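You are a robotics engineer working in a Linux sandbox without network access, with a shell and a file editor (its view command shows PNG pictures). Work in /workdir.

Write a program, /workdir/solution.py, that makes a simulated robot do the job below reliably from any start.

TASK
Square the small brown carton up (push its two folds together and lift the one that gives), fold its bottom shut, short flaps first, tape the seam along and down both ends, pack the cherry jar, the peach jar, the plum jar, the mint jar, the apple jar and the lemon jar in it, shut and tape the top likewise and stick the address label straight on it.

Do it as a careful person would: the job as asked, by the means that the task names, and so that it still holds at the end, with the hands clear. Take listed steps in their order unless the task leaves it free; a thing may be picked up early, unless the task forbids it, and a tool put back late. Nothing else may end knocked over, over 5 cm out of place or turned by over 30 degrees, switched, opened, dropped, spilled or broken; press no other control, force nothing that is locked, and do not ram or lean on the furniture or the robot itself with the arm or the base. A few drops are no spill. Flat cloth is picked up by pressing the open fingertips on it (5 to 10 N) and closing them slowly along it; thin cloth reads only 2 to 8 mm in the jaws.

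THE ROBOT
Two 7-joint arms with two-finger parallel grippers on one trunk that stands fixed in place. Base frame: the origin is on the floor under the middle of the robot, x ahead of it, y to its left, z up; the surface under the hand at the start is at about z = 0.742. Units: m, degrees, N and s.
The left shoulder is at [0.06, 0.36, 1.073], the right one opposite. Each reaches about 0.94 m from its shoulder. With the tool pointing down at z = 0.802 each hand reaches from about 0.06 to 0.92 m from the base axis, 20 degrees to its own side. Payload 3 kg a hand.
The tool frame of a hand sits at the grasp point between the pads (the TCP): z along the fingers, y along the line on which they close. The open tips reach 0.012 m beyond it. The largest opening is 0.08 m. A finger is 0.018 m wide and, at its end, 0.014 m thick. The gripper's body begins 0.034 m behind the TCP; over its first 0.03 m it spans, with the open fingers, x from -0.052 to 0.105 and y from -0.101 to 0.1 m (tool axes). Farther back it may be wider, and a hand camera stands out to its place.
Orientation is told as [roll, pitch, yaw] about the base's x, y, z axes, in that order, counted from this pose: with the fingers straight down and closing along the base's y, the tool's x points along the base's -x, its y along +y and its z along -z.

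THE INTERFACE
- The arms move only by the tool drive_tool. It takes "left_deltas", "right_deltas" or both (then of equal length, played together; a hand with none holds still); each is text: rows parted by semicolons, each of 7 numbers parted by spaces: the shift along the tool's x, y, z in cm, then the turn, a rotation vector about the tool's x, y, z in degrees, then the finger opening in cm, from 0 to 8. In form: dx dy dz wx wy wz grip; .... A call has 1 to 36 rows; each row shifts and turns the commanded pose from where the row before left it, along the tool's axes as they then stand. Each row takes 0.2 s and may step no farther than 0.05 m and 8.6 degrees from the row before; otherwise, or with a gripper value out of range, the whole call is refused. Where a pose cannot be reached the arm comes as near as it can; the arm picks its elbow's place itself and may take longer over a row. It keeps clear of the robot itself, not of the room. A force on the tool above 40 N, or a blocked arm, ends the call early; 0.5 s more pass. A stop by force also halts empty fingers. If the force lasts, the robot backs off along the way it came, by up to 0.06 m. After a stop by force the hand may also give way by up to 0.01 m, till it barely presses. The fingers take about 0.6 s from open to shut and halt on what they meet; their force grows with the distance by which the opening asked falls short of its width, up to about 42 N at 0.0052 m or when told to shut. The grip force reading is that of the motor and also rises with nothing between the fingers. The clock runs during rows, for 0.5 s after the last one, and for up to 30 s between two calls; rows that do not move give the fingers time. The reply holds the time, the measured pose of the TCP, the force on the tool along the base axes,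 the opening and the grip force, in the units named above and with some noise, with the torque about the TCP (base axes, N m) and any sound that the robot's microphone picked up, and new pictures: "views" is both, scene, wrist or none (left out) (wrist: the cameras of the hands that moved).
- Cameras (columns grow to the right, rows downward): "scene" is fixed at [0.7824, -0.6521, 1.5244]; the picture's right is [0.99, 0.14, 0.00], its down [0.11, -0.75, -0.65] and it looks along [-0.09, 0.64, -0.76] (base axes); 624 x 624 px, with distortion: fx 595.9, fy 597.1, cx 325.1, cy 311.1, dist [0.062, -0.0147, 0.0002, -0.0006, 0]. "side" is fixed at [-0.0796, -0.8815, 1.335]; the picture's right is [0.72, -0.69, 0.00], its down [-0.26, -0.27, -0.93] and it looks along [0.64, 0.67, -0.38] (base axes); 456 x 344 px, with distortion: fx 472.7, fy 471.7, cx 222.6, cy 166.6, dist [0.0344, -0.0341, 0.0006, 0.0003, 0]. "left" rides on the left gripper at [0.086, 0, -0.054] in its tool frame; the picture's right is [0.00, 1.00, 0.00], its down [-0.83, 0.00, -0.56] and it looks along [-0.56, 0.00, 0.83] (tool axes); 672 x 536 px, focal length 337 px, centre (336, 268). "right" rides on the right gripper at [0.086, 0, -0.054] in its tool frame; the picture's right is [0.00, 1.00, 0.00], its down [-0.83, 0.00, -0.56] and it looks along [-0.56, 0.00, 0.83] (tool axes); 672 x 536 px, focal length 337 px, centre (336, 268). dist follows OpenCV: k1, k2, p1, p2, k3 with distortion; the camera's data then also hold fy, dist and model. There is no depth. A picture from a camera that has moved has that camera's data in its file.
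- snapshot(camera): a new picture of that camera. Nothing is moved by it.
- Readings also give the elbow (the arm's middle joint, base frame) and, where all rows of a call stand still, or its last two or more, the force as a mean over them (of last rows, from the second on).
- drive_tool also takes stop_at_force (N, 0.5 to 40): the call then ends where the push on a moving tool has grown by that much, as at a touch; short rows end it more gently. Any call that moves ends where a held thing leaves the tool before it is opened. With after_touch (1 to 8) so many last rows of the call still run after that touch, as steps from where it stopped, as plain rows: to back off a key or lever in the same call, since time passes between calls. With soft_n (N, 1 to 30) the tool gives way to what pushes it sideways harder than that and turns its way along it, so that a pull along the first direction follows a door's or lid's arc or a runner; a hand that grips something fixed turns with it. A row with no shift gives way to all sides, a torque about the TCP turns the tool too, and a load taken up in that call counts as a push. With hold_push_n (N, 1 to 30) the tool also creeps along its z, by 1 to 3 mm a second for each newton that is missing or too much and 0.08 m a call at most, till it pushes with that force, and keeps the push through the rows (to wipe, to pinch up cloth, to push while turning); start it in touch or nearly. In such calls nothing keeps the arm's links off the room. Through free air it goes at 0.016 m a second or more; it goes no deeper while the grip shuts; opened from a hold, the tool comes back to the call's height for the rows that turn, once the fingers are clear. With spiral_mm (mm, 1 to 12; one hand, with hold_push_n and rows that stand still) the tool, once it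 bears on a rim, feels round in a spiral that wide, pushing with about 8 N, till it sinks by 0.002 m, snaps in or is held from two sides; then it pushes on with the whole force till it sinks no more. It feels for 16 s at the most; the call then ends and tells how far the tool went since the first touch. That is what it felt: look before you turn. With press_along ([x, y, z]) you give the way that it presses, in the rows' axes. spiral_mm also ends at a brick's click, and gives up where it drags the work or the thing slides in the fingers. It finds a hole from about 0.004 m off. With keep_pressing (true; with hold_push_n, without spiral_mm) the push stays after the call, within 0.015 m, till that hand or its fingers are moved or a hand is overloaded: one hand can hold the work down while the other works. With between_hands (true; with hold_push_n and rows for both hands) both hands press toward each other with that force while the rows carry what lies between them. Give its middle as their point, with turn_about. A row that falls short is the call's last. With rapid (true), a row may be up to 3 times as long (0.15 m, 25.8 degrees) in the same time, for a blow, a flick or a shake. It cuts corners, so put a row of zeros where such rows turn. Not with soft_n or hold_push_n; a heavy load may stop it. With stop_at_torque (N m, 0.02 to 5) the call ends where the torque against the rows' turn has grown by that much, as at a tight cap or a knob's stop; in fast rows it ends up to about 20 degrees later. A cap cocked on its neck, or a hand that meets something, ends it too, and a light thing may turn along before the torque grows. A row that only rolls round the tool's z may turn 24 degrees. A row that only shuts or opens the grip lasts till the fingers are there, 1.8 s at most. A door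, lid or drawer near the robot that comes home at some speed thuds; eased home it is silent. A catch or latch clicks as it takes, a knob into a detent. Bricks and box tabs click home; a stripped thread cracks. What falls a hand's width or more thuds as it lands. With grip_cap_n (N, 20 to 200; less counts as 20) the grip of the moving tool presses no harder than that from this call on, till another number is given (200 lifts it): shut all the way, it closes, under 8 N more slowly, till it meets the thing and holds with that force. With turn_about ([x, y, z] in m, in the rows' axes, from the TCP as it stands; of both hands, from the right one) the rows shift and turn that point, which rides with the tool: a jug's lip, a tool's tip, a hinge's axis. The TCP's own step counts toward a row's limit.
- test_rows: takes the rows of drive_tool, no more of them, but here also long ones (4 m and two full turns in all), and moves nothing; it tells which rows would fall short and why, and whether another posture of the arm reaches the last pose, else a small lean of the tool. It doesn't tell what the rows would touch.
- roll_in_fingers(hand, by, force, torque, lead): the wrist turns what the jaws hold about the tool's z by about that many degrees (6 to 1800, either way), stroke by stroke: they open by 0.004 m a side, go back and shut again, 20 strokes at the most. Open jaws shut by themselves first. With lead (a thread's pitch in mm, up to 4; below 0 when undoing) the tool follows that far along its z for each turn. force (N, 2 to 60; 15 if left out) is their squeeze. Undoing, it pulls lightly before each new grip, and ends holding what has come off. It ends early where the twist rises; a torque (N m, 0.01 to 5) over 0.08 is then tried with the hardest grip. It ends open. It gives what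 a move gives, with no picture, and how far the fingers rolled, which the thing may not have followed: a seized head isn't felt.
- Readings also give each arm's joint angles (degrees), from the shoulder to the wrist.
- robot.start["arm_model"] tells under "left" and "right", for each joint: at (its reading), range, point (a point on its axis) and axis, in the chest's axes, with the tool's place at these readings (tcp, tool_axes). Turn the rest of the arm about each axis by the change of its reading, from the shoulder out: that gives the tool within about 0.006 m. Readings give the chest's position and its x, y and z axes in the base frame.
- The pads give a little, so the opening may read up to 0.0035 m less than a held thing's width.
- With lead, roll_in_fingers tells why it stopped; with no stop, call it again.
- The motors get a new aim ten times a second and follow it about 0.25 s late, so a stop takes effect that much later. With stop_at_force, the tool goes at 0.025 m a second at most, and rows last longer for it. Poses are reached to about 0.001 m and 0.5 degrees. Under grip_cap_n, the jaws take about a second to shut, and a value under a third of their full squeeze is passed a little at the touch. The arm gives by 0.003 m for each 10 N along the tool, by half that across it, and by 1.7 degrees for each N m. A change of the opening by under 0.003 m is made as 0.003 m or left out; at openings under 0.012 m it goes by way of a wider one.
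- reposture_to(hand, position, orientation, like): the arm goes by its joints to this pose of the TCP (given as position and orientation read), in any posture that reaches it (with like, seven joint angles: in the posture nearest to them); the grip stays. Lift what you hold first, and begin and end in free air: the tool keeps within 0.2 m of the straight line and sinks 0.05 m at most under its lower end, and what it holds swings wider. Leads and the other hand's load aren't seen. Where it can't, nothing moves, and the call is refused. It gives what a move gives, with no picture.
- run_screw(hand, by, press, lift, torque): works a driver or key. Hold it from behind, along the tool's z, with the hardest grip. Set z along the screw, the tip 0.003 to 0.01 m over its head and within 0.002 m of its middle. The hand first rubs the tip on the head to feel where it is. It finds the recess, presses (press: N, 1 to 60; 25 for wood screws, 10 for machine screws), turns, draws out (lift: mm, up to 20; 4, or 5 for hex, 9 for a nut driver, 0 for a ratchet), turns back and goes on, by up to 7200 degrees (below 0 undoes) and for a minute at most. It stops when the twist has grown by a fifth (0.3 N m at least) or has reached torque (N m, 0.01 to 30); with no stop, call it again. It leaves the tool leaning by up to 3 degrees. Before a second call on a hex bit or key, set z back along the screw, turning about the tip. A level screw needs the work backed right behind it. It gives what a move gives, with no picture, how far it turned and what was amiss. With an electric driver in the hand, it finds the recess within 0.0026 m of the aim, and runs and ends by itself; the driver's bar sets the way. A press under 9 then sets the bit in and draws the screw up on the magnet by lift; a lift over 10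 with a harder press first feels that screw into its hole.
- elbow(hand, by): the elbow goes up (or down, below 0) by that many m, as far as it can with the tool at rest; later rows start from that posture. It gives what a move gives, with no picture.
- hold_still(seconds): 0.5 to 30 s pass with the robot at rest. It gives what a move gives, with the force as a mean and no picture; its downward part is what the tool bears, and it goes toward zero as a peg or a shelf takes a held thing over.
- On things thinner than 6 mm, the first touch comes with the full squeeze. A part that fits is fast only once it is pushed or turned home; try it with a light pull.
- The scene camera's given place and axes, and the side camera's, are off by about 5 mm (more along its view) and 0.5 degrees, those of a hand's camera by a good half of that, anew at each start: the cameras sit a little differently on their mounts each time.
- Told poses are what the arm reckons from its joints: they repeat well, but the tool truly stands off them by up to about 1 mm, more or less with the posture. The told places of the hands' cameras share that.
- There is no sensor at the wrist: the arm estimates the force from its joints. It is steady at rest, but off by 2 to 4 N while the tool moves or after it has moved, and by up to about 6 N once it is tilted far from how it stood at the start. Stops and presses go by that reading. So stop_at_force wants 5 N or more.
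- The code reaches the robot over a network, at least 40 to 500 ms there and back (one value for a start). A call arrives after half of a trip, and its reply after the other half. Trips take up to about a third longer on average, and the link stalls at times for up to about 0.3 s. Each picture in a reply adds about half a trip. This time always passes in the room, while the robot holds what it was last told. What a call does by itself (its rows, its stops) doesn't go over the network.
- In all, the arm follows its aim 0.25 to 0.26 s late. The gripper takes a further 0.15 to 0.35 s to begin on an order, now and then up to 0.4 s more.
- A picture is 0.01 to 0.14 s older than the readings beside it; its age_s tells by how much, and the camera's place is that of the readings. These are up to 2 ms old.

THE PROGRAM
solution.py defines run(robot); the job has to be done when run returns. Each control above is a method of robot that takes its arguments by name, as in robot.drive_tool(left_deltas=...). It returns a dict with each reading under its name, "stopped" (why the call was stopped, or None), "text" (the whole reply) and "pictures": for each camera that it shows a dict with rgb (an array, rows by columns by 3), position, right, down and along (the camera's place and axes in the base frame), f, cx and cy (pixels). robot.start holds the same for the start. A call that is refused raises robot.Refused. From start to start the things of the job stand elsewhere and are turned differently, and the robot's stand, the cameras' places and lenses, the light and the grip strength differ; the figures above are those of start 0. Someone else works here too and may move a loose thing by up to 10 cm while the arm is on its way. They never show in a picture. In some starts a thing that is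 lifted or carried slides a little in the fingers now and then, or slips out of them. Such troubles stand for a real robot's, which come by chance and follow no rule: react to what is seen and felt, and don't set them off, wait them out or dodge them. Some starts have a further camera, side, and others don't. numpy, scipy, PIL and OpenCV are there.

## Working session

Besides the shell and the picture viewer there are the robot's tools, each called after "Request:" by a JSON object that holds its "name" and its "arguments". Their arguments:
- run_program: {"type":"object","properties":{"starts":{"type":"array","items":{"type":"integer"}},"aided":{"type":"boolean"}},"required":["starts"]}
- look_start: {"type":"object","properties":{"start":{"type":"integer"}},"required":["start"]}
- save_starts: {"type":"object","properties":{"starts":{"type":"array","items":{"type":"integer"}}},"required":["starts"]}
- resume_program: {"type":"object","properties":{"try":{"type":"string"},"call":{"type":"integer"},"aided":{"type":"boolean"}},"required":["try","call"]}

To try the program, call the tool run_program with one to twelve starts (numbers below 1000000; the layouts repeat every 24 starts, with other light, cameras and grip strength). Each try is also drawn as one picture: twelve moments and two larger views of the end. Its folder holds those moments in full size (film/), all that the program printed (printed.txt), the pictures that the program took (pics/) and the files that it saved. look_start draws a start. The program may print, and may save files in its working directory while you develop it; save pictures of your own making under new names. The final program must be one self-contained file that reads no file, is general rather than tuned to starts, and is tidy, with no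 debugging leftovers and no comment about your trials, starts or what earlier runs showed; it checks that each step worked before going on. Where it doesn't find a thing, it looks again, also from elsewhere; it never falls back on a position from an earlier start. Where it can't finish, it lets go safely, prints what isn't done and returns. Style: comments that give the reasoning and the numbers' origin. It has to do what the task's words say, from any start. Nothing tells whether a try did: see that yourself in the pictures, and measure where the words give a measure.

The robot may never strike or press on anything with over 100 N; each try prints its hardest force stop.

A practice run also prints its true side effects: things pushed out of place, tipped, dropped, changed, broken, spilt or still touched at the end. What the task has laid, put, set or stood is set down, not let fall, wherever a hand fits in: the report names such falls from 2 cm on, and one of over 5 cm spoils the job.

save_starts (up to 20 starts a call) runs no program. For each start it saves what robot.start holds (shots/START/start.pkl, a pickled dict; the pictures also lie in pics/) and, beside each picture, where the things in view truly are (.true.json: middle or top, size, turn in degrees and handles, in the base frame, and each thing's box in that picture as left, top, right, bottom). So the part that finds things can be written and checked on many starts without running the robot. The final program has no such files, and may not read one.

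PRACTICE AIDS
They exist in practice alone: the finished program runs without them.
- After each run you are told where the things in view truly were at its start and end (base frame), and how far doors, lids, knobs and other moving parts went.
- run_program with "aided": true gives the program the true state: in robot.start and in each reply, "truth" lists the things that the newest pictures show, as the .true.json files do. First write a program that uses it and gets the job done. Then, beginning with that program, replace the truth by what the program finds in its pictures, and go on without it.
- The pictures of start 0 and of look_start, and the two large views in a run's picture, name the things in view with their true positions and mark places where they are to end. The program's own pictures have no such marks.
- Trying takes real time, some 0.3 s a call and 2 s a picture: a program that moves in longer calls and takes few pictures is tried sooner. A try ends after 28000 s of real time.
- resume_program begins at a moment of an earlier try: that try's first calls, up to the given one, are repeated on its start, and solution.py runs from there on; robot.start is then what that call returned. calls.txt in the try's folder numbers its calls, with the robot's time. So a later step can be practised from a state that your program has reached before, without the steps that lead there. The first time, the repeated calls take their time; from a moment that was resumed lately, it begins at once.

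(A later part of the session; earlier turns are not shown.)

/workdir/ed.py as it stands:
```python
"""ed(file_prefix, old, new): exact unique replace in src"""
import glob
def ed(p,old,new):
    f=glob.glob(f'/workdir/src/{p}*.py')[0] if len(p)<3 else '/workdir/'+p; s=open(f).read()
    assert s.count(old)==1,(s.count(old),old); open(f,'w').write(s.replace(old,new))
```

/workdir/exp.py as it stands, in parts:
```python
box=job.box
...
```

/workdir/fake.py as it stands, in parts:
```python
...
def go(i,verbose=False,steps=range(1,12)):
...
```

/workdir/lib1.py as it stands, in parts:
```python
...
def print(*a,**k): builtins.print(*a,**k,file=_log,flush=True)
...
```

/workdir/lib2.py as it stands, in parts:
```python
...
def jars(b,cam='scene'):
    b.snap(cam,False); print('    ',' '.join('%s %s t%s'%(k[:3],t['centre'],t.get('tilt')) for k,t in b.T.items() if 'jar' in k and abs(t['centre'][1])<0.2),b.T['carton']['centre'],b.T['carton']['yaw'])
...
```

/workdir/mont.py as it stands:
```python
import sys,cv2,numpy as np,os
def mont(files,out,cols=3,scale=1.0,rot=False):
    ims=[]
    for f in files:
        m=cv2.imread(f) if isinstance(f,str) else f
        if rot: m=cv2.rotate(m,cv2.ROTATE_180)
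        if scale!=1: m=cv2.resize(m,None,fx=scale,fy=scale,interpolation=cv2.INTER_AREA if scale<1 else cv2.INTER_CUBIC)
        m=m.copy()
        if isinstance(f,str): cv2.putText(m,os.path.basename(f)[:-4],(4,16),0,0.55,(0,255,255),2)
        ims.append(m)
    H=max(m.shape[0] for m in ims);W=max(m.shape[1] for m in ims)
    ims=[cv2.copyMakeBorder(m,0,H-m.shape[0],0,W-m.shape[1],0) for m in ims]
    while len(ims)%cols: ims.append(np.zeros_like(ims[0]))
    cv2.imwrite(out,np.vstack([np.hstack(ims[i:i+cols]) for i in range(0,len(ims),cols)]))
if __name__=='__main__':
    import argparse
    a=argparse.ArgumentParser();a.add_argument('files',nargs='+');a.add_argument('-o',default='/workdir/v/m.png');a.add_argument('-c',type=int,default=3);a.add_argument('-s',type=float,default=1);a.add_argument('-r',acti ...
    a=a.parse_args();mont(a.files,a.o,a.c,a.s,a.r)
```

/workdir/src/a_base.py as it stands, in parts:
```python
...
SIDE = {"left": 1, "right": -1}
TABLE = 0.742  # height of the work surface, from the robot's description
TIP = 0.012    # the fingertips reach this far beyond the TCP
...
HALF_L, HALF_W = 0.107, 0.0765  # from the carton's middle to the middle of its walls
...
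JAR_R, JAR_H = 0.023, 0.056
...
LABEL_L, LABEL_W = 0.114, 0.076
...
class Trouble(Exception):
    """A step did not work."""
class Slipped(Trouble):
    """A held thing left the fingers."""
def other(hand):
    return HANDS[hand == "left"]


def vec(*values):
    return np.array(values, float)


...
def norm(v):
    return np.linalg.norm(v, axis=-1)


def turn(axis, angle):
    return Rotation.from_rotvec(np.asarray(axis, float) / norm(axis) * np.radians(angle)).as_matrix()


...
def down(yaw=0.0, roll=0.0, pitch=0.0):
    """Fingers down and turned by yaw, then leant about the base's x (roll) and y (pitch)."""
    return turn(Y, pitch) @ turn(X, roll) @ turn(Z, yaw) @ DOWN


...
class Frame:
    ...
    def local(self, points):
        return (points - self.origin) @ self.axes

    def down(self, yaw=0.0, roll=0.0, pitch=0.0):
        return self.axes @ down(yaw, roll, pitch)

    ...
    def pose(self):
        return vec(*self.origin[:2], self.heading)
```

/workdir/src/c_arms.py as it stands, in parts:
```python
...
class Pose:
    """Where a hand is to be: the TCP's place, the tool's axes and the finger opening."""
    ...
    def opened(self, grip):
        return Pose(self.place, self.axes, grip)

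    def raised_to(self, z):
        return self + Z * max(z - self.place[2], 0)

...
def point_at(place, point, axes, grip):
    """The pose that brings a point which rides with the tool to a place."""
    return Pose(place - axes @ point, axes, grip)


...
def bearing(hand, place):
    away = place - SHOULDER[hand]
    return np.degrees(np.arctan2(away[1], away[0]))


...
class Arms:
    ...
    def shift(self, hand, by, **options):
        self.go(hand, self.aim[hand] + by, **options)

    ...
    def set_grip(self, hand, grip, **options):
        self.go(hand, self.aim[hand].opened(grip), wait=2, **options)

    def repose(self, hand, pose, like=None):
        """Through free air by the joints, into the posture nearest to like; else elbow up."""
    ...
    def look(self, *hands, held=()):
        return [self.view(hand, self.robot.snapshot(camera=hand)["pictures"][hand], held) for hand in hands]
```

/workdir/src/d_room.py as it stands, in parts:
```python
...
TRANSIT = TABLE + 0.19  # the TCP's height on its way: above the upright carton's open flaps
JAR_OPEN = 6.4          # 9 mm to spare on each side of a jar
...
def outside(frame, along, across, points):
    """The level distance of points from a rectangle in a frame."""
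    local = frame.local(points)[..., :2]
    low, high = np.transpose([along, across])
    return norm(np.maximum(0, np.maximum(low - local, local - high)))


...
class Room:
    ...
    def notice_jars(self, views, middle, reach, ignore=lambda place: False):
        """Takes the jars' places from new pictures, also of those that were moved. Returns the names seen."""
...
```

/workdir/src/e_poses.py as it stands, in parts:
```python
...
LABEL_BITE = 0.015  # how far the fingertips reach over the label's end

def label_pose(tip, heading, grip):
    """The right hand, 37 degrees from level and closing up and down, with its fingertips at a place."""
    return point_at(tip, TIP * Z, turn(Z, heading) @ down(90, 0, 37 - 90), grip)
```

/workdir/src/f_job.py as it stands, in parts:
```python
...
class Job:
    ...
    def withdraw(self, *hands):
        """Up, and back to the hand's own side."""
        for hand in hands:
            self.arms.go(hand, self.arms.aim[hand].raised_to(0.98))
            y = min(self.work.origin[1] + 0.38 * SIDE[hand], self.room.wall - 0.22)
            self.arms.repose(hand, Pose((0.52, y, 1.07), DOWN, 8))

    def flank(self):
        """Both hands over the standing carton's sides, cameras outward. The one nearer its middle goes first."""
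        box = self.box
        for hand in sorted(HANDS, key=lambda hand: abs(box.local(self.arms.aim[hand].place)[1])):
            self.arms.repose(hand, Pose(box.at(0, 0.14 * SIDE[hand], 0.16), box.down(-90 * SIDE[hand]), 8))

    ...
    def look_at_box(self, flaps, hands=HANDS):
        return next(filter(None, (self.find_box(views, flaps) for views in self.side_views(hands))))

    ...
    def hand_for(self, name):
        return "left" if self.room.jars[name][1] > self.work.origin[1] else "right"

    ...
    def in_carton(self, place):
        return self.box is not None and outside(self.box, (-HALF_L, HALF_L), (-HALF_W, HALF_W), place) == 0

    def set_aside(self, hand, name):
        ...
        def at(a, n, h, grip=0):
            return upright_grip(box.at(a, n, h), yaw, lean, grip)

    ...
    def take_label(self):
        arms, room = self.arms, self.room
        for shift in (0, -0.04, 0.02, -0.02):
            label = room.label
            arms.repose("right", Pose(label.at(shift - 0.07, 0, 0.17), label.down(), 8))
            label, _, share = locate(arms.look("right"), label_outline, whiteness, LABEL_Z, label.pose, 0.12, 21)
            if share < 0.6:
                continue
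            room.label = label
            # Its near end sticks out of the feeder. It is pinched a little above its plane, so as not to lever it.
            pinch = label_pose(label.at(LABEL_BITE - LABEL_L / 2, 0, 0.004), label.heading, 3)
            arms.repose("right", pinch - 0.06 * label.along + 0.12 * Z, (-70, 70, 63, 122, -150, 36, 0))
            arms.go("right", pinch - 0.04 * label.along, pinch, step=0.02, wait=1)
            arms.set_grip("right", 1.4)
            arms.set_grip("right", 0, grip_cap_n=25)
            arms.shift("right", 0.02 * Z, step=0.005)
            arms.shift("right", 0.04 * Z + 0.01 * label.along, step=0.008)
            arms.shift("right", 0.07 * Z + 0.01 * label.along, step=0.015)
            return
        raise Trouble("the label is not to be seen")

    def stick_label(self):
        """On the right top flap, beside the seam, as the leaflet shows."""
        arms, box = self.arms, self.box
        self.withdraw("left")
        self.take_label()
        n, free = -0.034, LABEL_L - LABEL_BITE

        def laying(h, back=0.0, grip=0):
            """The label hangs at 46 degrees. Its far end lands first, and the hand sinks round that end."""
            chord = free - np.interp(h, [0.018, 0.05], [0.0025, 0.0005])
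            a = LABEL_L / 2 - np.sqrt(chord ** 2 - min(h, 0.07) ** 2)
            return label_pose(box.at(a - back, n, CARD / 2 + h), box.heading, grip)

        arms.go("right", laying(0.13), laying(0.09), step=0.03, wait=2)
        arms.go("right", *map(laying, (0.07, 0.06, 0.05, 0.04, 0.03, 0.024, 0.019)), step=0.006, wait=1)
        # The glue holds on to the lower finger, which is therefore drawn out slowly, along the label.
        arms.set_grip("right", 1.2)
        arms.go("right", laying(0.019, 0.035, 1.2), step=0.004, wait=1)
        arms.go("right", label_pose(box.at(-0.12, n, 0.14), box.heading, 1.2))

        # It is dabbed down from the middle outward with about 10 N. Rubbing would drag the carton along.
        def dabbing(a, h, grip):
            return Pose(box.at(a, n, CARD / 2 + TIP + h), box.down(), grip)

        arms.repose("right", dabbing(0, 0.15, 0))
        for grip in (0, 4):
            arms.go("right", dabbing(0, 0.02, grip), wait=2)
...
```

```bash
cd /workdir && python3 - <<'E'
from ed import ed
ed('e','''def label_pose(tip, heading, grip):
    """The right hand, 37 degrees from level and closing up and down, with its fingertips at a place."""
    return point_at(tip, TIP * Z, turn(Z, heading) @ down(90, 0, 37 - 90), grip)''','''def label_pose(tip, heading, slant, grip):
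    """The right hand, 37 degrees from level and closing up and down, with its fingertips at a place.

    slant turns the fingers to the right in the plane in which they pinch.
    """
    return point_at(tip, TIP * Z, turn(Z, heading) @ down(90, 0, 37 - 90) @ turn(Y, slant), grip)''')
ed('f','''            pinch = label_pose(label.at(LABEL_BITE - LABEL_L / 2, 0, 0.004), label.heading, 3)
''','''            slant = np.clip(label.heading - bearing("right", label.origin) - 5, 0, 20)  # or the wrist would not bend far enough
            pinch = label_pose(label.at(LABEL_BITE - LABEL_L / 2, 0, 0.004), label.heading, slant, 3)
''')
ed('f','''            arms.shift("right", 0.07 * Z + 0.01 * label.along, step=0.015)
            return
''','''            arms.shift("right", 0.07 * Z + 0.01 * label.along, step=0.015)
            return slant
''')
ed('f','''        self.take_label()
''','''        slant = self.take_label()
''')
ed('f','box.heading, grip)\n\n        arms.go("right", laying(0.13)','box.heading, slant, grip)\n\n        arms.go("right", laying(0.13)')
ed('f','box.heading, 1.2))','box.heading, slant, 1.2))')
E
python3 - <<'E'
from vdev import *
for s in (0,15): print(label_pose(vec(0,0,0),0,s,0).axes[:,2], label_pose(vec(0,0,0),0,s,0).axes[:,0])
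E
for l in 19 10; do python3 fake.py -v $l s11 2>&1 | grep -E "take_label|stick_label" | head -13 | cut -c1-150; done
```

```text
[ 0.7986  0.     -0.6018] [-0. -1. -0.]
[ 0.7714 -0.2588 -0.5813] [-0.2067 -0.9659  0.1558]
  take_label:1414 r REPOST arms 277 wall 118 lenv 118 renv 141 r[0,47,0,60,0,73,-26]
  take_label:1422 r REPOST arms 496 wall 118 lenv 118 renv 64 r[-62,61,66,104,-130,24,-25]
  take_label:1423 r arms 599 wall 118 lenv 118 renv 23 r[-48,79,61,85,-141,24,-23]
  take_label:1424 r arms 599 wall 118 lenv 118 renv 23 r[-48,79,61,85,-141,24,-23]
  take_label:1425 r arms 599 wall 118 lenv 118 renv 23 r[-48,79,61,85,-141,24,-23]
  take_label:1426 r arms 599 wall 118 lenv 118 renv 26 r[-49,77,61,86,-138,24,-24]
  take_label:1427 r arms 592 wall 118 lenv 118 renv 38 r[-49,73,62,87,-131,25,-28]
  take_label:1428 r arms 585 wall 118 lenv 118 renv 61 r[-49,67,64,88,-120,25,-35]
  stick_label:1445 r arms 234 wall 118 lenv 118 renv 97 r[-30,52,75,125,-125,69,11]
  stick_label:1446 r arms 242 wall 118 lenv 118 renv 293 r[-26,56,68,128,-132,72,18]
  stick_label:1448 r arms 271 wall 118 lenv 118 renv 293 r[-26,56,68,128,-132,72,18]
  stick_label:1449 r arms 272 wall 118 lenv 118 renv 296 r[-29,54,70,134,-131,73,21]
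  stick_label:1450 r arms 272 wall 118 lenv 118 renv 346 r[-48,44,95,144,-116,72,14]
  take_label:1414 r REPOST arms 300 wall 192 lenv 191 renv 194 r[9,44,0,65,0,71,-18]
  take_label:1422 r REPOST arms 454 wall 192 lenv 191 renv 49 r[-56,63,69,107,-128,26,-24]
  take_label:1423 r arms 553 wall 192 lenv 191 renv 29 r[-42,80,63,87,-139,25,-23]
  take_label:1424 r arms 553 wall 192 lenv 191 renv 29 r[-42,80,63,87,-139,25,-23]
  take_label:1425 r arms 553 wall 192 lenv 191 renv 29 r[-42,80,63,87,-139,25,-23]
  take_label:1426 r arms 549 wall 192 lenv 191 renv 32 r[-43,78,63,89,-136,26,-24]
  take_label:1427 r arms 539 wall 192 lenv 191 renv 43 r[-43,75,64,89,-129,26,-28]
  take_label:1428 r arms 532 wall 192 lenv 191 renv 66 r[-43,69,67,90,-118,27,-35]
  stick_label:1445 r arms 280 wall 192 lenv 191 renv 104 r[-35,55,76,126,-129,62,9]
  stick_label:1446 r arms 289 wall 192 lenv 191 renv 252 r[-32,59,69,129,-137,64,16]
  stick_label:1448 r arms 312 wall 192 lenv 191 renv 252 r[-32,59,69,129,-137,64,16]
  stick_label:1449 r arms 313 wall 192 lenv 191 renv 255 r[-34,56,71,135,-137,66,19]
  stick_label:1450 r arms 316 wall 192 lenv 191 renv 287 r[-53,48,95,145,-121,65,12]
```

```bash
cd /workdir && tail -12 runs/058_start17/log.txt | sed -E "s/ q[-0-9,]+//g; s/0\.([0-9]{3})/.\1/g" | cut -c1-330; tail -7 runs/058_start17/calls.txt; sed -n '/^5[5-9] /,/^7[0-2] /p' runs/058_start15/log.txt | sed -E "s/ q[-0-9,]+//g; s/0\.([0-9]{3})/.\1/g; s/lag.*g/g/" | head -22 | cut -c1-120
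```

```text
42 take_jar:968  |l .520,.367,1.070 lag -0.2,0.5,-0.7 F -2,-1,-0 g64.1 
43 swing_to:963  |l .741,.275,.931 lag -0.4,0.5,-1.2 F -2,1,-1 g64.1 
44 take_jar:977  |l .740,.275,.857 lag -1.0,0.6,-1.3 F -1,0,1 g64.1 
  JARS pea 0.8,1.2
46 take_jar:982  |l .740,.274,.789 lag -1.6,-0.1,-1.4 F -1,-1,-1 g64.1 
47 take_jar:983  |l .740,.274,.789 lag -1.6,-0.1,-1.3 F -1,-1,-0 g46.1 
48 take_jar:986  |l .741,.275,.808 lag -1.0,0.4,-1.5 F -1,-1,-3 g46.1 
49 set_aside:1006  |l .741,.275,.878 lag -1.3,0.5,-2.1 F -0,0,-2 g46.1 
50 swing_to:963  |l .656,.300,.878 lag 67.0,-20.6,-1.5 F -1,-0,0 g17.3 STOP stopped in row 4 (left hand): the held thing left the tool; the commanded pose is now the measured one
== TROUBLE stopped in row 4 (left hand): the held thing left the tool; the commanded pose is now the measured one ['square_up:1022', 'clear_the_table:938', 'set_aside:1007', 'swing_to:963', 'go:525', 'together:549', 'note:522']
    TRUTH box .7090 .0285 .7480 psi 82.4 age 11 ctn [.719, .103, .744] y-98.0 t0 lebo 0 frbo 0 babo 0 lewa 2 bawa 178 leto 0 frto 0
    cherr .589,.251,.770 peach .719,.331,.770 plum  .837,.290,.770 mint  .673,-.331,.770 apple .586,-.229,.770 lemon .797,-.214,.770 addre .836,-.332,.817 y-91.0 t0 red t .728,.390,.771 y13.0 t0
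45 65.2 s snapshot
46 67.5 s drive_tool
47 69.7 s drive_tool
48 70.9 s drive_tool
49 72.2 s drive_tool
50 73.6 s drive_tool
51 73.9 s snapshot
56 take_jar:982  |l .715,.251,.788 g63.9 
57 take_jar:983  |l .714,.251,.788 g45.8 
58 take_jar:986  |l .714,.252,.808 g45.8 
59 set_aside:1006  |l .714,.252,.878 g45.8 
60 swing_to:963  |l .589,.297,.879 g45.8 
61 set_aside:1009  |l .590,.297,.809 g45.8 
62 set_aside:1010  |l .590,.297,.789 g45.8 
63 set_aside:1011  |l .590,.297,.789 g63.7 
64 set_aside:1012  |l .590,.297,.931 g63.7 
65 withdraw:802  |l .591,.297,.979 g63.7 
66 withdraw:804 RP |l .520,.371,1.070 g63.7 
67 take_jar:968  |r .520,-.360,1.070 g63.9 
68 swing_to:963  |r .794,-.219,.932 g63.9 
69 take_jar:977  |r .793,-.220,.856 g63.9 
  JARS lem 0.9,2.8
71 take_jar:992  |r .794,-.220,.930 g63.9 
```

```bash
cd /workdir && python3 - <<'E'
from ed import ed
ed('f','''            name = min(due, key=lambda name: jars[name][0])
            hand = self.hand_for(name)
            if self.arms.aim[other(hand)].place[2] < 1.0:
                self.withdraw(other(hand))
            self.set_aside(hand, name)
        raise Trouble("the jars cannot be cleared away")
''','''            self.carry(min(due, key=lambda name: jars[name][0]), self.set_aside)
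        raise Trouble("the jars cannot be cleared away")

    def carry(self, name, errand, *details):
        """Runs an errand with a jar and tells whether it got there. One that slips out is looked for."""
        arms, hand = self.arms, self.hand_for(name)
        if arms.aim[other(hand)].place[2] < 1.05:
            self.withdraw(other(hand))
        with suppress(Slipped):
            errand(hand, name, *details)
            return True
        below = self.room.jars[name] = vec(*arms.aim[hand].place[:2], TABLE + JAR_H)
        arms.go(hand, arms.aim[hand].raised_to(TRANSIT), arms.aim[hand].raised_to(TRANSIT + 0.05).opened(8))
        for yaw in (0, -90, 20, -60):
            arms.repose(hand, Pose((min(below[0], 0.75), below[1], TRANSIT + 0.08), down(yaw * SIDE[hand]), 8))
            if name in self.room.notice_jars(arms.look(hand), below[:2], 0.2, self.is_packed):
                return False
        raise Trouble(f"the {name} jar slipped out and is not to be seen standing")
''')
ed('f','''            seen = room.notice_jars(arms.look(hand), lid[:2], 0.14, self.in_carton)
''','''            seen = room.notice_jars(arms.look(hand), lid[:2], 0.14, self.is_packed)
''')
ed('f','''                arms.go(hand, pose.raised_to(lid[2] + 0.025), pose, step=0.012, wait=1)
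                arms.set_grip(hand, 0, grip_cap_n=200)
                with suppress(Slipped):
                    if''','''                with suppress(Trouble):  # a finger that meets the lid stops the hand
                    arms.go(hand, pose.raised_to(lid[2] + 0.025), pose, step=0.012, wait=1)
                    arms.set_grip(hand, 0, grip_cap_n=200)
                    if''')
ed('f','''    def in_carton(self, place):
        return self.box is not None and outside(self.box, (-HALF_L, HALF_L), (-HALF_W, HALF_W), place) == 0
''','''    def is_packed(self, place):
        return any(norm(self.box.local(place)[:2] - slot) < 0.025 for slot in self.packed)
''')
ed('f','''        self.spread = (-85, -85)           # the angles at which its long flaps rest
''','''        self.spread = (-85, -85)           # the angles at which its long flaps rest
        self.packed = []                   # the places of the jars in it
''')
ed('f','''            hand = self.hand_for(name)
            if abs(self.arms.aim[other(hand)].place[1] - self.box.origin[1]) < 0.2:
                self.withdraw(other(hand))
            self.pack_jar(hand, name, *slot)
''','''            if not any(self.carry(name, self.pack_jar, *slot) for _ in range(3)):
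                raise Trouble(f"the {name} jar keeps slipping out")
''')
ed('f','''            raise Trouble(f"the {name} jar slipped out")
''','''            raise Slipped(name)
''')
ed('f','''        arms.go(hand, at(0.8 * a, 0, 0.11, JAR_OPEN))
''','''        self.packed.append(vec(a, 0.048 * push if push else n))
        arms.go(hand, at(0.8 * a, 0, 0.11, JAR_OPEN))
''')
ed('f','''        self.flank()
        self.spread = self.look_at_box(self.spread)

    def pack_jar''','''        self.flank()
        self.spread = self.look_at_box(self.spread)

    def pack_jar''')
E
./mk 11 && python3 fake.py 3 2>&1 | cut -c1-150 | tail -5
```

```text
   grip apple (-32, -0.008) yaw 191 free 0.0162
   parked ch 0.60,0.29>0.59,0.30 pe 0.72,0.24>0.59,0.37 mi 0.64,-0.23>0.59,-0.23 ap 0.93,-0.31>0.59,-0.30
  stand_bottom_up:1157 r arms 7 r[24,20,3,107,15,68,-3]
  pinch_flap:1174 r arms 7 r[24,20,3,107,15,68,-3]
  stand_bottom_up:1160 lr arms 6 l[42,2,-11,136,41,42,17] r[19,40,3,76,20,80,-8]
```

Request:
{"name": "run_program", "arguments": {"starts": [12,13,14,15,16,17,18,19,20,21,22,23], "aided": true}}

```text
start 12: the program ran to its end; ended at 1033 s after 468 calls; force stops 0; side effects: none; picture: runs/061_start12/film.png
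truly, at the start (base frame, m): cherry jar middle [0.606, 0.359, 0.77], turned 115.0 degrees; small brown carton inside top [0.678, 0.165, 0.82], turned -108.0 degrees; peach jar middle [0.714, 0.365, 0.77], turned -82.0 degrees; plum jar middle [0.813, 0.378, 0.77], turned 78.0 degrees; mint jar middle [0.613, -0.116, 0.77], turned 126.0 degrees; apple jar middle [0.906, -0.151, 0.77], turned 88.0 degrees; lemon jar middle [0.654, -0.233, 0.77], turned -142.0 degrees; address label middle [0.741, -0.209, 0.817], turned -93.0 degrees; label feeder middle [0.767, -0.211, 0.779], turned -93.0 degrees; small brown carton right top flap middle [0.736, -0.043, 0.746], turned to -0.0 degrees (shut 90.0, open 0.0); small brown carton right wall middle [0.66, -0.019, 0.746], turned to 2.0 degrees (shut 90.0, open 0.0); small brown carton back top flap middle [0.749, -0.015, 0.753], turned to 0.0 degrees (shut 90.0, open 0.0); small brown carton back wall middle [0.67, 0.01, 0.753], turned to 178.0 degrees (shut 90.0, open 0.0); small brown carton right bottom flap middle [0.584, 0.006, 0.746], turned to -0.0 degrees (shut 90.0, open 0.0); small brown carton back bottom flap middle [0.59, 0.036, 0.753], turned to 0.0 degrees (shut 90.0, open 0.0); small brown carton left bottom flap middle [0.649, 0.206, 0.75], turned to 0.0 degrees (shut 90.0, open 0.0)
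truly, at the end (base frame, m): small brown carton middle [0.655, 0.008, 0.789], turned -158.0 degrees; cherry jar middle [0.633, 0.054, 0.773], turned 125.0 degrees; peach jar middle [0.612, 0.105, 0.773], turned -87.0 degrees; plum jar middle [0.65, 0.144, 0.777], turned 71.0 degrees; apple jar middle [0.597, 0.014, 0.777], turned 101.0 degrees; address label middle [0.64, 0.048, 0.837], turned -68.0 degrees; label feeder middle [0.767, -0.21, 0.779], turned -93.0 degrees; small brown carton back wall middle [0.596, 0.15, 0.789], turned to 90.4 degrees (shut 90.0, open 0.0); small brown carton back top flap middle [0.611, 0.115, 0.835], turned to 90.2 degrees (shut 90.0, open 0.0); red tape gun middle [0.796, 0.527, 0.771], turned 16.0 degrees; small brown carton right top flap middle [0.562, 0.053, 0.831], turned to 89.9 degrees (shut 90.0, open 0.0); small brown carton front top flap middle [0.641, 0.043, 0.835], turned to 90.2 degrees (shut 90.0, open 0.0); small brown carton right wall middle [0.527, 0.039, 0.789], turned to 89.6 degrees (shut 90.0, open 0.0)
truly, parts that move: small brown carton right top flap turns from 90 (shut) to 0 (open) degrees: -0 at the start, -0 to 103.9 on the way, 89.9 at the end; small brown carton right wall turns from 90 (shut) to 0 (open) degrees: 2 at the start, 2 to 135 on the way, 89.6 at the end; small brown carton back top flap turns from 90 (shut) to 0 (open) degrees: 0 at the start, -149.8 to 90.3 on the way, 90.2 at the end; small brown carton back wall turns from 90 (shut) to 0 (open) degrees: 178 at the start, 45 to 178 on the way, 90.4 at the end; small brown carton right bottom flap turns from 90 (shut) to 0 (open) degrees: -0 at the start, -0 to 109.8 on the way, 89.7 at the end; small brown carton back bottom flap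 turns from 90 (shut) to 0 (open) degrees: 0 at the start, -149.8 to 90.3 on the way, 90 at the end; small brown carton left bottom flap turns from 90 (shut) to 0 (open) degrees: 0 at the start, 0 to 109.9 on the way, 89.7 at the end; small brown carton left wall turns from 90 (shut) to 0 (open) degrees: 2 at the start, 2 to 135 on the way, 89.6 at the end

start 13: the program ran to its end; ended at 480 s after 240 calls; force stops 1, the hardest at 48 N; side effects: gift carton back top is still touched; picture: runs/061_start13/film.png
truly, at the start (base frame, m): small brown carton middle [0.701, 0.035, 0.744], turned -79.0 degrees; cherry jar middle [0.632, 0.225, 0.77], turned 98.0 degrees; small brown carton inside top [0.663, 0.028, 0.82], turned -79.0 degrees; peach jar middle [0.735, 0.199, 0.77], turned -99.0 degrees; plum jar middle [0.849, 0.212, 0.77], turned -92.0 degrees; mint jar middle [0.652, -0.318, 0.77], turned 21.0 degrees; apple jar middle [0.614, -0.409, 0.77], turned -122.0 degrees; lemon jar middle [0.577, -0.25, 0.77], turned -69.0 degrees; address label middle [0.846, -0.38, 0.817], turned -102.0 degrees; small brown carton left bottom flap middle [0.617, 0.05, 0.75], turned to 0.0 degrees (shut 90.0, open 0.0); small brown carton left wall middle [0.696, 0.065, 0.75], turned to 2.0 degrees (shut 90.0, open 0.0); small brown carton front bottom flap middle [0.619, 0.019, 0.744], turned to 0.0 degrees (shut 90.0, open 0.0); small brown carton right bottom flap middle [0.658, -0.157, 0.746], turned to -0.0 degrees (shut 90.0, open 0.0); small brown carton back bottom flap middle [0.648, -0.128, 0.753], turned to 0.0 degrees (shut 90.0, open 0.0); small brown carton left top flap middle [0.774, 0.081, 0.75], turned to 0.0 degrees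 (shut 90.0, open 0.0); small brown carton front top flap middle [0.784, 0.052, 0.744], turned to 0.0 degrees (shut 90.0, open 0.0)
truly, at the end (base frame, m): small brown carton middle [0.628, -0.024, 0.79], turned -161.0 degrees; cherry jar middle [0.589, 0.242, 0.77], turned 98.0 degrees; small brown carton inside top [0.604, 0.049, 0.75], turned -161.0 degrees; mint jar middle [0.652, -0.318, 0.77], turned 21.0 degrees; apple jar middle [0.614, -0.409, 0.77], turned -122.0 degrees; lemon jar middle [0.577, -0.25, 0.77], turned -69.0 degrees; address label middle [0.846, -0.38, 0.817], turned -102.0 degrees; small brown carton back top flap middle [0.577, 0.122, 0.873], turned to -0.5 degrees (shut 90.0, open 0.0); small brown carton back wall middle [0.577, 0.121, 0.789], turned to 90.8 degrees (shut 90.0, open 0.0); small brown carton left top flap middle [0.704, 0.084, 0.87], turned to -0.9 degrees (shut 90.0, open 0.0); small brown carton front top flap middle [0.628, -0.023, 0.874], turned to 1.1 degrees (shut 90.0, open 0.0); small brown carton right top flap middle [0.502, 0.015, 0.87], turned to 0.6 degrees (shut 90.0, open 0.0); small brown carton back bottom flap middle [0.589, 0.085, 0.744], turned to 90.2 degrees (shut 90.0, open 0.0); small brown carton left wall middle [0.704, 0.083, 0.79], turned to 89.2 degrees (shut 90.0, open 0.0); small brown carton right wall middle [0.502, 0.014, 0.79], turned to 89.2 degrees (shut 90.0, open 0.0); small brown carton left bottom flap middle [0.668, 0.07, 0.748], turned to 89.9 degrees (shut 90.0, open 0.0)
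truly, parts that move: small brown carton left bottom flap turns from 90 (shut) to 0 (open) degrees: 0 at the start, 0 to 109.7 on the way, 89.9 at the end; small brown carton left wall turns from 90 (shut) to 0 (open) degrees: 2 at the start, 2 to 135 on the way, 89.2 at the end; small brown carton front bottom flap turns from 90 (shut) to 0 (open) degrees: 0 at the start, -149.8 to 90.3 on the way, 90.2 at the end; small brown carton right bottom flap turns from 90 (shut) to 0 (open) degrees: -0 at the start, -0 to 110 on the way, 89.9 at the end; small brown carton back bottom flap turns from 90 (shut) to 0 (open) degrees: 0 at the start, -149 to 90.3 on the way, 90.2 at the end; small brown carton left top flap turns from 90 (shut) to 0 (open) degrees: 0 at the start, -1 to 0 on the way, -0.9 at the end; small brown carton front top flap turns from 90 (shut) to 0 (open) degrees: 0 at the start, -0.2 to 2 on the way, 1.1 at the end; small brown carton right wall turns from 90 (shut) to 0 (open) degrees: 2 at the start, 2 to 135 on the way, 89.2 at the end

start 14: the program ran to its end; ended at 668 s after 390 calls; force stops 1, the hardest at 40 N; side effects: gift carton back top is still touched; gift carton front top is still touched; picture: runs/061_start14/film.png
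truly, at the start (base frame, m): small brown carton middle [0.635, 0.198, 0.744], turned -80.0 degrees; cherry jar middle [0.614, 0.364, 0.77], turned 38.0 degrees; small brown carton inside top [0.596, 0.191, 0.82], turned -80.0 degrees; peach jar middle [0.7, 0.362, 0.77], turned -178.0 degrees; plum jar middle [0.796, 0.377, 0.77], turned -17.0 degrees; mint jar middle [0.678, -0.116, 0.77], turned -1.0 degrees; apple jar middle [0.596, -0.197, 0.77], turned -48.0 degrees; lemon jar middle [0.893, -0.171, 0.77], turned 74.0 degrees; address label middle [0.744, -0.228, 0.817], turned -95.0 degrees; small brown carton left bottom flap middle [0.551, 0.214, 0.75], turned to 0.0 degrees (shut 90.0, open 0.0); small brown carton front bottom flap middle [0.553, 0.183, 0.744], turned to 0.0 degrees (shut 90.0, open 0.0); label feeder middle [0.77, -0.231, 0.779], turned -95.0 degrees; small brown carton left wall middle [0.63, 0.227, 0.75], turned to 2.0 degrees (shut 90.0, open 0.0); small brown carton right bottom flap middle [0.587, 0.007, 0.746], turned to -0.0 degrees (shut 90.0, open 0.0); small brown carton back bottom flap middle [0.578, 0.036, 0.753], turned to 0.0 degrees (shut 90.0, open 0.0); small brown carton right wall middle [0.666, 0.02, 0.746], turned to 2.0 degrees (shut 90.0, open 0.0)
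truly, at the end (base frame, m): small brown carton middle [0.648, -0.006, 0.789], turned -157.0 degrees; cherry jar middle [0.626, 0.04, 0.773], turned -14.0 degrees; small brown carton inside top [0.618, 0.065, 0.75], turned -157.0 degrees; peach jar middle [0.607, 0.091, 0.773], turned 177.0 degrees; plum jar middle [0.643, 0.132, 0.777], turned -34.0 degrees; mint jar middle [0.668, 0.072, 0.777], turned 92.0 degrees; apple jar middle [0.591, 0.002, 0.777], turned 145.0 degrees; lemon jar middle [0.564, 0.06, 0.777], turned -127.0 degrees; address label middle [0.744, -0.228, 0.817], turned -95.0 degrees; small brown carton back top flap middle [0.602, 0.1, 0.837], turned to 87.5 degrees (shut 90.0, open 0.0); small brown carton front top flap middle [0.663, -0.041, 0.834], turned to -91.1 degrees (shut 90.0, open 0.0); small brown carton right top flap middle [0.554, 0.039, 0.831], turned to 89.6 degrees (shut 90.0, open 0.0); small brown carton back wall middle [0.587, 0.135, 0.789], turned to 90.9 degrees (shut 90.0, open 0.0); small brown carton right wall middle [0.519, 0.024, 0.789], turned to 89.1 degrees (shut 90.0, open 0.0); small brown carton left top flap middle [0.681, 0.091, 0.831], turned to 89.5 degrees (shut 90.0, open 0.0); small brown carton front bottom flap middle [0.633, 0.03, 0.744], turned to 90.0 degrees (shut 90.0, open 0.0)
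truly, parts that move: small brown carton left bottom flap turns from 90 (shut) to 0 (open) degrees: 0 at the start, 0 to 109.7 on the way, 89.7 at the end; small brown carton front bottom flap turns from 90 (shut) to 0 (open) degrees: 0 at the start, -148.7 to 90.3 on the way, 90 at the end; small brown carton left wall turns from 90 (shut) to 0 (open) degrees: 2 at the start, 2 to 135 on the way, 88.6 at the end; small brown carton right bottom flap turns from 90 (shut) to 0 (open) degrees: -0 at the start, -0 to 109 on the way, 89.7 at the end; small brown carton back bottom flap turns from 90 (shut) to 0 (open) degrees: 0 at the start, -148.3 to 90.3 on the way, 90 at the end; small brown carton right wall turns from 90 (shut) to 0 (open) degrees: 2 at the start, 2 to 135 on the way, 89.1 at the end; small brown carton left top flap turns from 90 (shut) to 0 (open) degrees: 0 at the start, -1.3 to 102.8 on the way, 89.5 at the end; small brown carton front top flap turns from 90 (shut) to 0 (open) degrees: 0 at the start, -148 to 3.3 on the way, -91.1 at the end

start 15: the program ran to its end; ended at 611 s after 373 calls; force stops 0; side effects: none; picture: runs/061_start15/film.png
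truly, at the start (base frame, m): small brown carton middle [0.716, 0.075, 0.744], turned -98.0 degrees; cherry jar middle [0.644, 0.244, 0.77], turned -100.0 degrees; small brown carton inside top [0.677, 0.081, 0.82], turned -98.0 degrees; peach jar middle [0.715, 0.25, 0.77], turned -105.0 degrees; plum jar middle [0.807, 0.246, 0.77], turned -125.0 degrees; mint jar middle [0.658, -0.206, 0.77], turned 28.0 degrees; apple jar middle [0.616, -0.326, 0.77], turned 69.0 degrees; lemon jar middle [0.793, -0.223, 0.77], turned -15.0 degrees; address label middle [0.76, -0.345, 0.817], turned -90.0 degrees; small brown carton left bottom flap middle [0.642, 0.116, 0.75], turned to 0.0 degrees (shut 90.0, open 0.0); small brown carton front bottom flap middle [0.633, 0.087, 0.744], turned to 0.0 degrees (shut 90.0, open 0.0); small brown carton left wall middle [0.721, 0.105, 0.75], turned to 2.0 degrees (shut 90.0, open 0.0); red tape gun middle [0.799, 0.408, 0.771], turned 13.0 degrees; small brown carton right bottom flap middle [0.611, -0.092, 0.746], turned to -0.0 degrees (shut 90.0, open 0.0); small brown carton back bottom flap middle [0.612, -0.061, 0.753], turned to 0.0 degrees (shut 90.0, open 0.0); small brown carton left top flap middle [0.8, 0.093, 0.75], turned to 0.0 degrees (shut 90.0, open 0.0)
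truly, at the end (base frame, m): small brown carton middle [0.636, -0.051, 0.789], turned -160.0 degrees; cherry jar middle [0.618, -0.002, 0.774], turned -90.0 degrees; small brown carton inside top [0.61, 0.021, 0.75], turned -160.0 degrees; peach jar middle [0.6, 0.049, 0.774], turned -126.0 degrees; plum jar middle [0.639, 0.085, 0.777], turned -59.0 degrees; mint jar middle [0.66, 0.024, 0.777], turned 41.0 degrees; apple jar middle [0.579, -0.042, 0.777], turned -81.0 degrees; lemon jar middle [0.56, 0.021, 0.777], turned 113.0 degrees; address label middle [0.76, -0.345, 0.817], turned -90.0 degrees; small brown carton front top flap middle [0.649, -0.087, 0.841], turned to -81.6 degrees (shut 90.0, open 0.0); small brown carton back top flap middle [0.573, 0.129, 0.84], turned to -82.1 degrees (shut 90.0, open 0.0); small brown carton right top flap middle [0.511, -0.015, 0.869], turned to 0.8 degrees (shut 90.0, open 0.0); small brown carton back wall middle [0.586, 0.094, 0.789], turned to 89.5 degrees (shut 90.0, open 0.0); small brown carton left top flap middle [0.712, 0.057, 0.869], turned to -1.3 degrees (shut 90.0, open 0.0); small brown carton right wall middle [0.51, -0.015, 0.789], turned to 90.5 degrees (shut 90.0, open 0.0); small brown carton front bottom flap middle [0.623, -0.016, 0.744], turned to 90.1 degrees (shut 90.0, open 0.0)
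truly, parts that move: small brown carton left bottom flap turns from 90 (shut) to 0 (open) degrees: 0 at the start, 0 to 111.8 on the way, 89.8 at the end; small brown carton front bottom flap turns from 90 (shut) to 0 (open) degrees: 0 at the start, -148.7 to 90.3 on the way, 90.1 at the end; small brown carton left wall turns from 90 (shut) to 0 (open) degrees: 2 at the start, 2 to 135 on the way, 90.5 at the end; small brown carton right bottom flap turns from 90 (shut) to 0 (open) degrees: -0 at the start, -0 to 109.6 on the way, 89.8 at the end; small brown carton back bottom flap turns from 90 (shut) to 0 (open) degrees: 0 at the start, -149.2 to 90.3 on the way, 90.1 at the end; small brown carton left top flap turns from 90 (shut) to 0 (open) degrees: 0 at the start, -1.3 to 0 on the way, -1.3 at the end; small brown carton right wall turns from 90 (shut) to 0 (open) degrees: 2 at the start, 2 to 135 on the way, 90.5 at the end; small brown carton right top flap turns from 90 (shut) to 0 (open) degrees: -0 at the start, -0 to 0.8 on the way, 0.8 at the end

start 16: the program ran to its end; ended at 653 s after 381 calls; force stops 1, the hardest at 40 N; side effects: gift carton back top is still touched; gift carton front top is still touched; picture: runs/061_start16/film.png
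truly, at the start (base frame, m): small brown carton middle [0.662, 0.195, 0.744], turned -73.0 degrees; cherry jar middle [0.611, 0.385, 0.77], turned -68.0 degrees; small brown carton inside top [0.624, 0.183, 0.82], turned -73.0 degrees; peach jar middle [0.686, 0.349, 0.77], turned -83.0 degrees; plum jar middle [0.812, 0.409, 0.77], turned -103.0 degrees; mint jar middle [0.704, -0.116, 0.77], turned -131.0 degrees; apple jar middle [0.601, -0.138, 0.77], turned 55.0 degrees; lemon jar middle [0.596, -0.259, 0.77], turned -133.0 degrees; address label middle [0.759, -0.227, 0.817], turned -88.0 degrees; label feeder middle [0.785, -0.226, 0.779], turned -88.0 degrees; small brown carton right bottom flap middle [0.639, 0.0, 0.746], turned to -0.0 degrees (shut 90.0, open 0.0); small brown carton back bottom flap middle [0.626, 0.027, 0.753], turned to 0.0 degrees (shut 90.0, open 0.0); small brown carton right wall middle [0.715, 0.023, 0.746], turned to 2.0 degrees (shut 90.0, open 0.0); small brown carton left bottom flap middle [0.576, 0.2, 0.75], turned to 0.0 degrees (shut 90.0, open 0.0); small brown carton back wall middle [0.706, 0.052, 0.753], turned to 178.0 degrees (shut 90.0, open 0.0); small brown carton left wall middle [0.653, 0.224, 0.75], turned to 2.0 degrees (shut 90.0, open 0.0)
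truly, at the end (base frame, m): small brown carton middle [0.641, -0.02, 0.789], turned -161.0 degrees; cherry jar middle [0.624, 0.027, 0.773], turned -101.0 degrees; small brown carton inside top [0.616, 0.052, 0.75], turned -161.0 degrees; peach jar middle [0.607, 0.078, 0.773], turned -113.0 degrees; plum jar middle [0.646, 0.116, 0.777], turned -127.0 degrees; mint jar middle [0.667, 0.054, 0.777], turned 136.0 degrees; apple jar middle [0.585, -0.011, 0.777], turned -127.0 degrees; lemon jar middle [0.566, 0.05, 0.777], turned 55.0 degrees; address label middle [0.759, -0.227, 0.817], turned -88.0 degrees; small brown carton back top flap middle [0.602, 0.089, 0.836], turned to 88.6 degrees (shut 90.0, open 0.0); small brown carton front top flap middle [0.653, -0.056, 0.838], turned to -84.8 degrees (shut 90.0, open 0.0); small brown carton right top flap middle [0.55, 0.03, 0.831], turned to 89.6 degrees (shut 90.0, open 0.0); small brown carton back wall middle [0.59, 0.125, 0.789], turned to 90.4 degrees (shut 90.0, open 0.0); small brown carton left top flap middle [0.68, 0.074, 0.831], turned to 89.6 degrees (shut 90.0, open 0.0); small brown carton right wall middle [0.514, 0.018, 0.789], turned to 89.6 degrees (shut 90.0, open 0.0); small brown carton back bottom flap middle [0.602, 0.089, 0.744], turned to 90.0 degrees (shut 90.0, open 0.0)
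truly, parts that move: small brown carton right bottom flap turns from 90 (shut) to 0 (open) degrees: -0 at the start, -0 to 109.9 on the way, 89.7 at the end; small brown carton back bottom flap turns from 90 (shut) to 0 (open) degrees: 0 at the start, -150.9 to 90.3 on the way, 90 at the end; small brown carton right wall turns from 90 (shut) to 0 (open) degrees: 2 at the start, 2 to 135 on the way, 89.6 at the end; small brown carton left bottom flap turns from 90 (shut) to 0 (open) degrees: 0 at the start, 0 to 109 on the way, 89.7 at the end; small brown carton back wall turns from 90 (shut) to 0 (open) degrees: 178 at the start, 45 to 178 on the way, 90.4 at the end; small brown carton left wall turns from 90 (shut) to 0 (open) degrees: 2 at the start, 2 to 135 on the way, 89.5 at the end; small brown carton left top flap turns from 90 (shut) to 0 (open) degrees: 0 at the start, -1 to 102.7 on the way, 89.6 at the end; small brown carton front top flap turns from 90 (shut) to 0 (open) degrees: 0 at the start, -148 to 1.7 on the way, -84.8 at the end

start 17: the program ran to its end; ended at 752 s after 414 calls; force stops 1, the hardest at 40 N; side effects: gift carton front top is still touched; gift gun is still touched; picture: runs/061_start17/film.png
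truly, at the start (base frame, m): small brown carton middle [0.719, 0.103, 0.744], turned -98.0 degrees; cherry jar middle [0.639, 0.272, 0.77], turned -168.0 degrees; small brown carton inside top [0.679, 0.108, 0.82], turned -98.0 degrees; peach jar middle [0.741, 0.273, 0.77], turned -76.0 degrees; plum jar middle [0.837, 0.29, 0.77], turned -90.0 degrees; mint jar middle [0.673, -0.331, 0.77], turned 56.0 degrees; apple jar middle [0.716, -0.208, 0.77], turned -52.0 degrees; lemon jar middle [0.797, -0.214, 0.77], turned -20.0 degrees; address label middle [0.836, -0.332, 0.817], turned -91.0 degrees; small brown carton left bottom flap middle [0.643, 0.143, 0.75], turned to 0.0 degrees (shut 90.0, open 0.0); small brown carton front bottom flap middle [0.636, 0.114, 0.744], turned to 0.0 degrees (shut 90.0, open 0.0); small brown carton right bottom flap middle [0.615, -0.065, 0.746], turned to -0.0 degrees (shut 90.0, open 0.0); small brown carton back bottom flap middle [0.616, -0.035, 0.753], turned to 0.0 degrees (shut 90.0, open 0.0); small brown carton right wall middle [0.695, -0.076, 0.746], turned to 2.0 degrees (shut 90.0, open 0.0); small brown carton left wall middle [0.723, 0.133, 0.75], turned to 2.0 degrees (shut 90.0, open 0.0); small brown carton back wall middle [0.699, -0.046, 0.753], turned to 178.0 degrees (shut 90.0, open 0.0)
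truly, at the end (base frame, m): small brown carton middle [0.638, -0.045, 0.789], turned -160.0 degrees; cherry jar middle [0.622, 0.004, 0.773], turned -159.0 degrees; peach jar middle [0.604, 0.054, 0.773], turned -104.0 degrees; plum jar middle [0.642, 0.093, 0.777], turned -29.0 degrees; mint jar middle [0.663, 0.031, 0.777], turned 73.0 degrees; apple jar middle [0.586, -0.033, 0.777], turned 138.0 degrees; lemon jar middle [0.564, 0.028, 0.777], turned 131.0 degrees; address label middle [0.836, -0.332, 0.817], turned -91.0 degrees; small brown carton front top flap middle [0.625, -0.009, 0.835], turned to 90.3 degrees (shut 90.0, open 0.0); red tape gun middle [0.517, -0.01, 0.997], turned -160.0 degrees; small brown carton left top flap middle [0.676, 0.051, 0.831], turned to 90.0 degrees (shut 90.0, open 0.0); small brown carton back top flap middle [0.598, 0.064, 0.835], turned to 90.3 degrees (shut 90.0, open 0.0); small brown carton front bottom flap middle [0.625, -0.009, 0.744], turned to 90.0 degrees (shut 90.0, open 0.0); small brown carton left wall middle [0.712, 0.064, 0.789], turned to 89.6 degrees (shut 90.0, open 0.0); small brown carton right wall middle [0.511, -0.009, 0.789], turned to 89.6 degrees (shut 90.0, open 0.0); small brown carton back bottom flap middle [0.598, 0.064, 0.744], turned to 90.0 degrees (shut 90.0, open 0.0)
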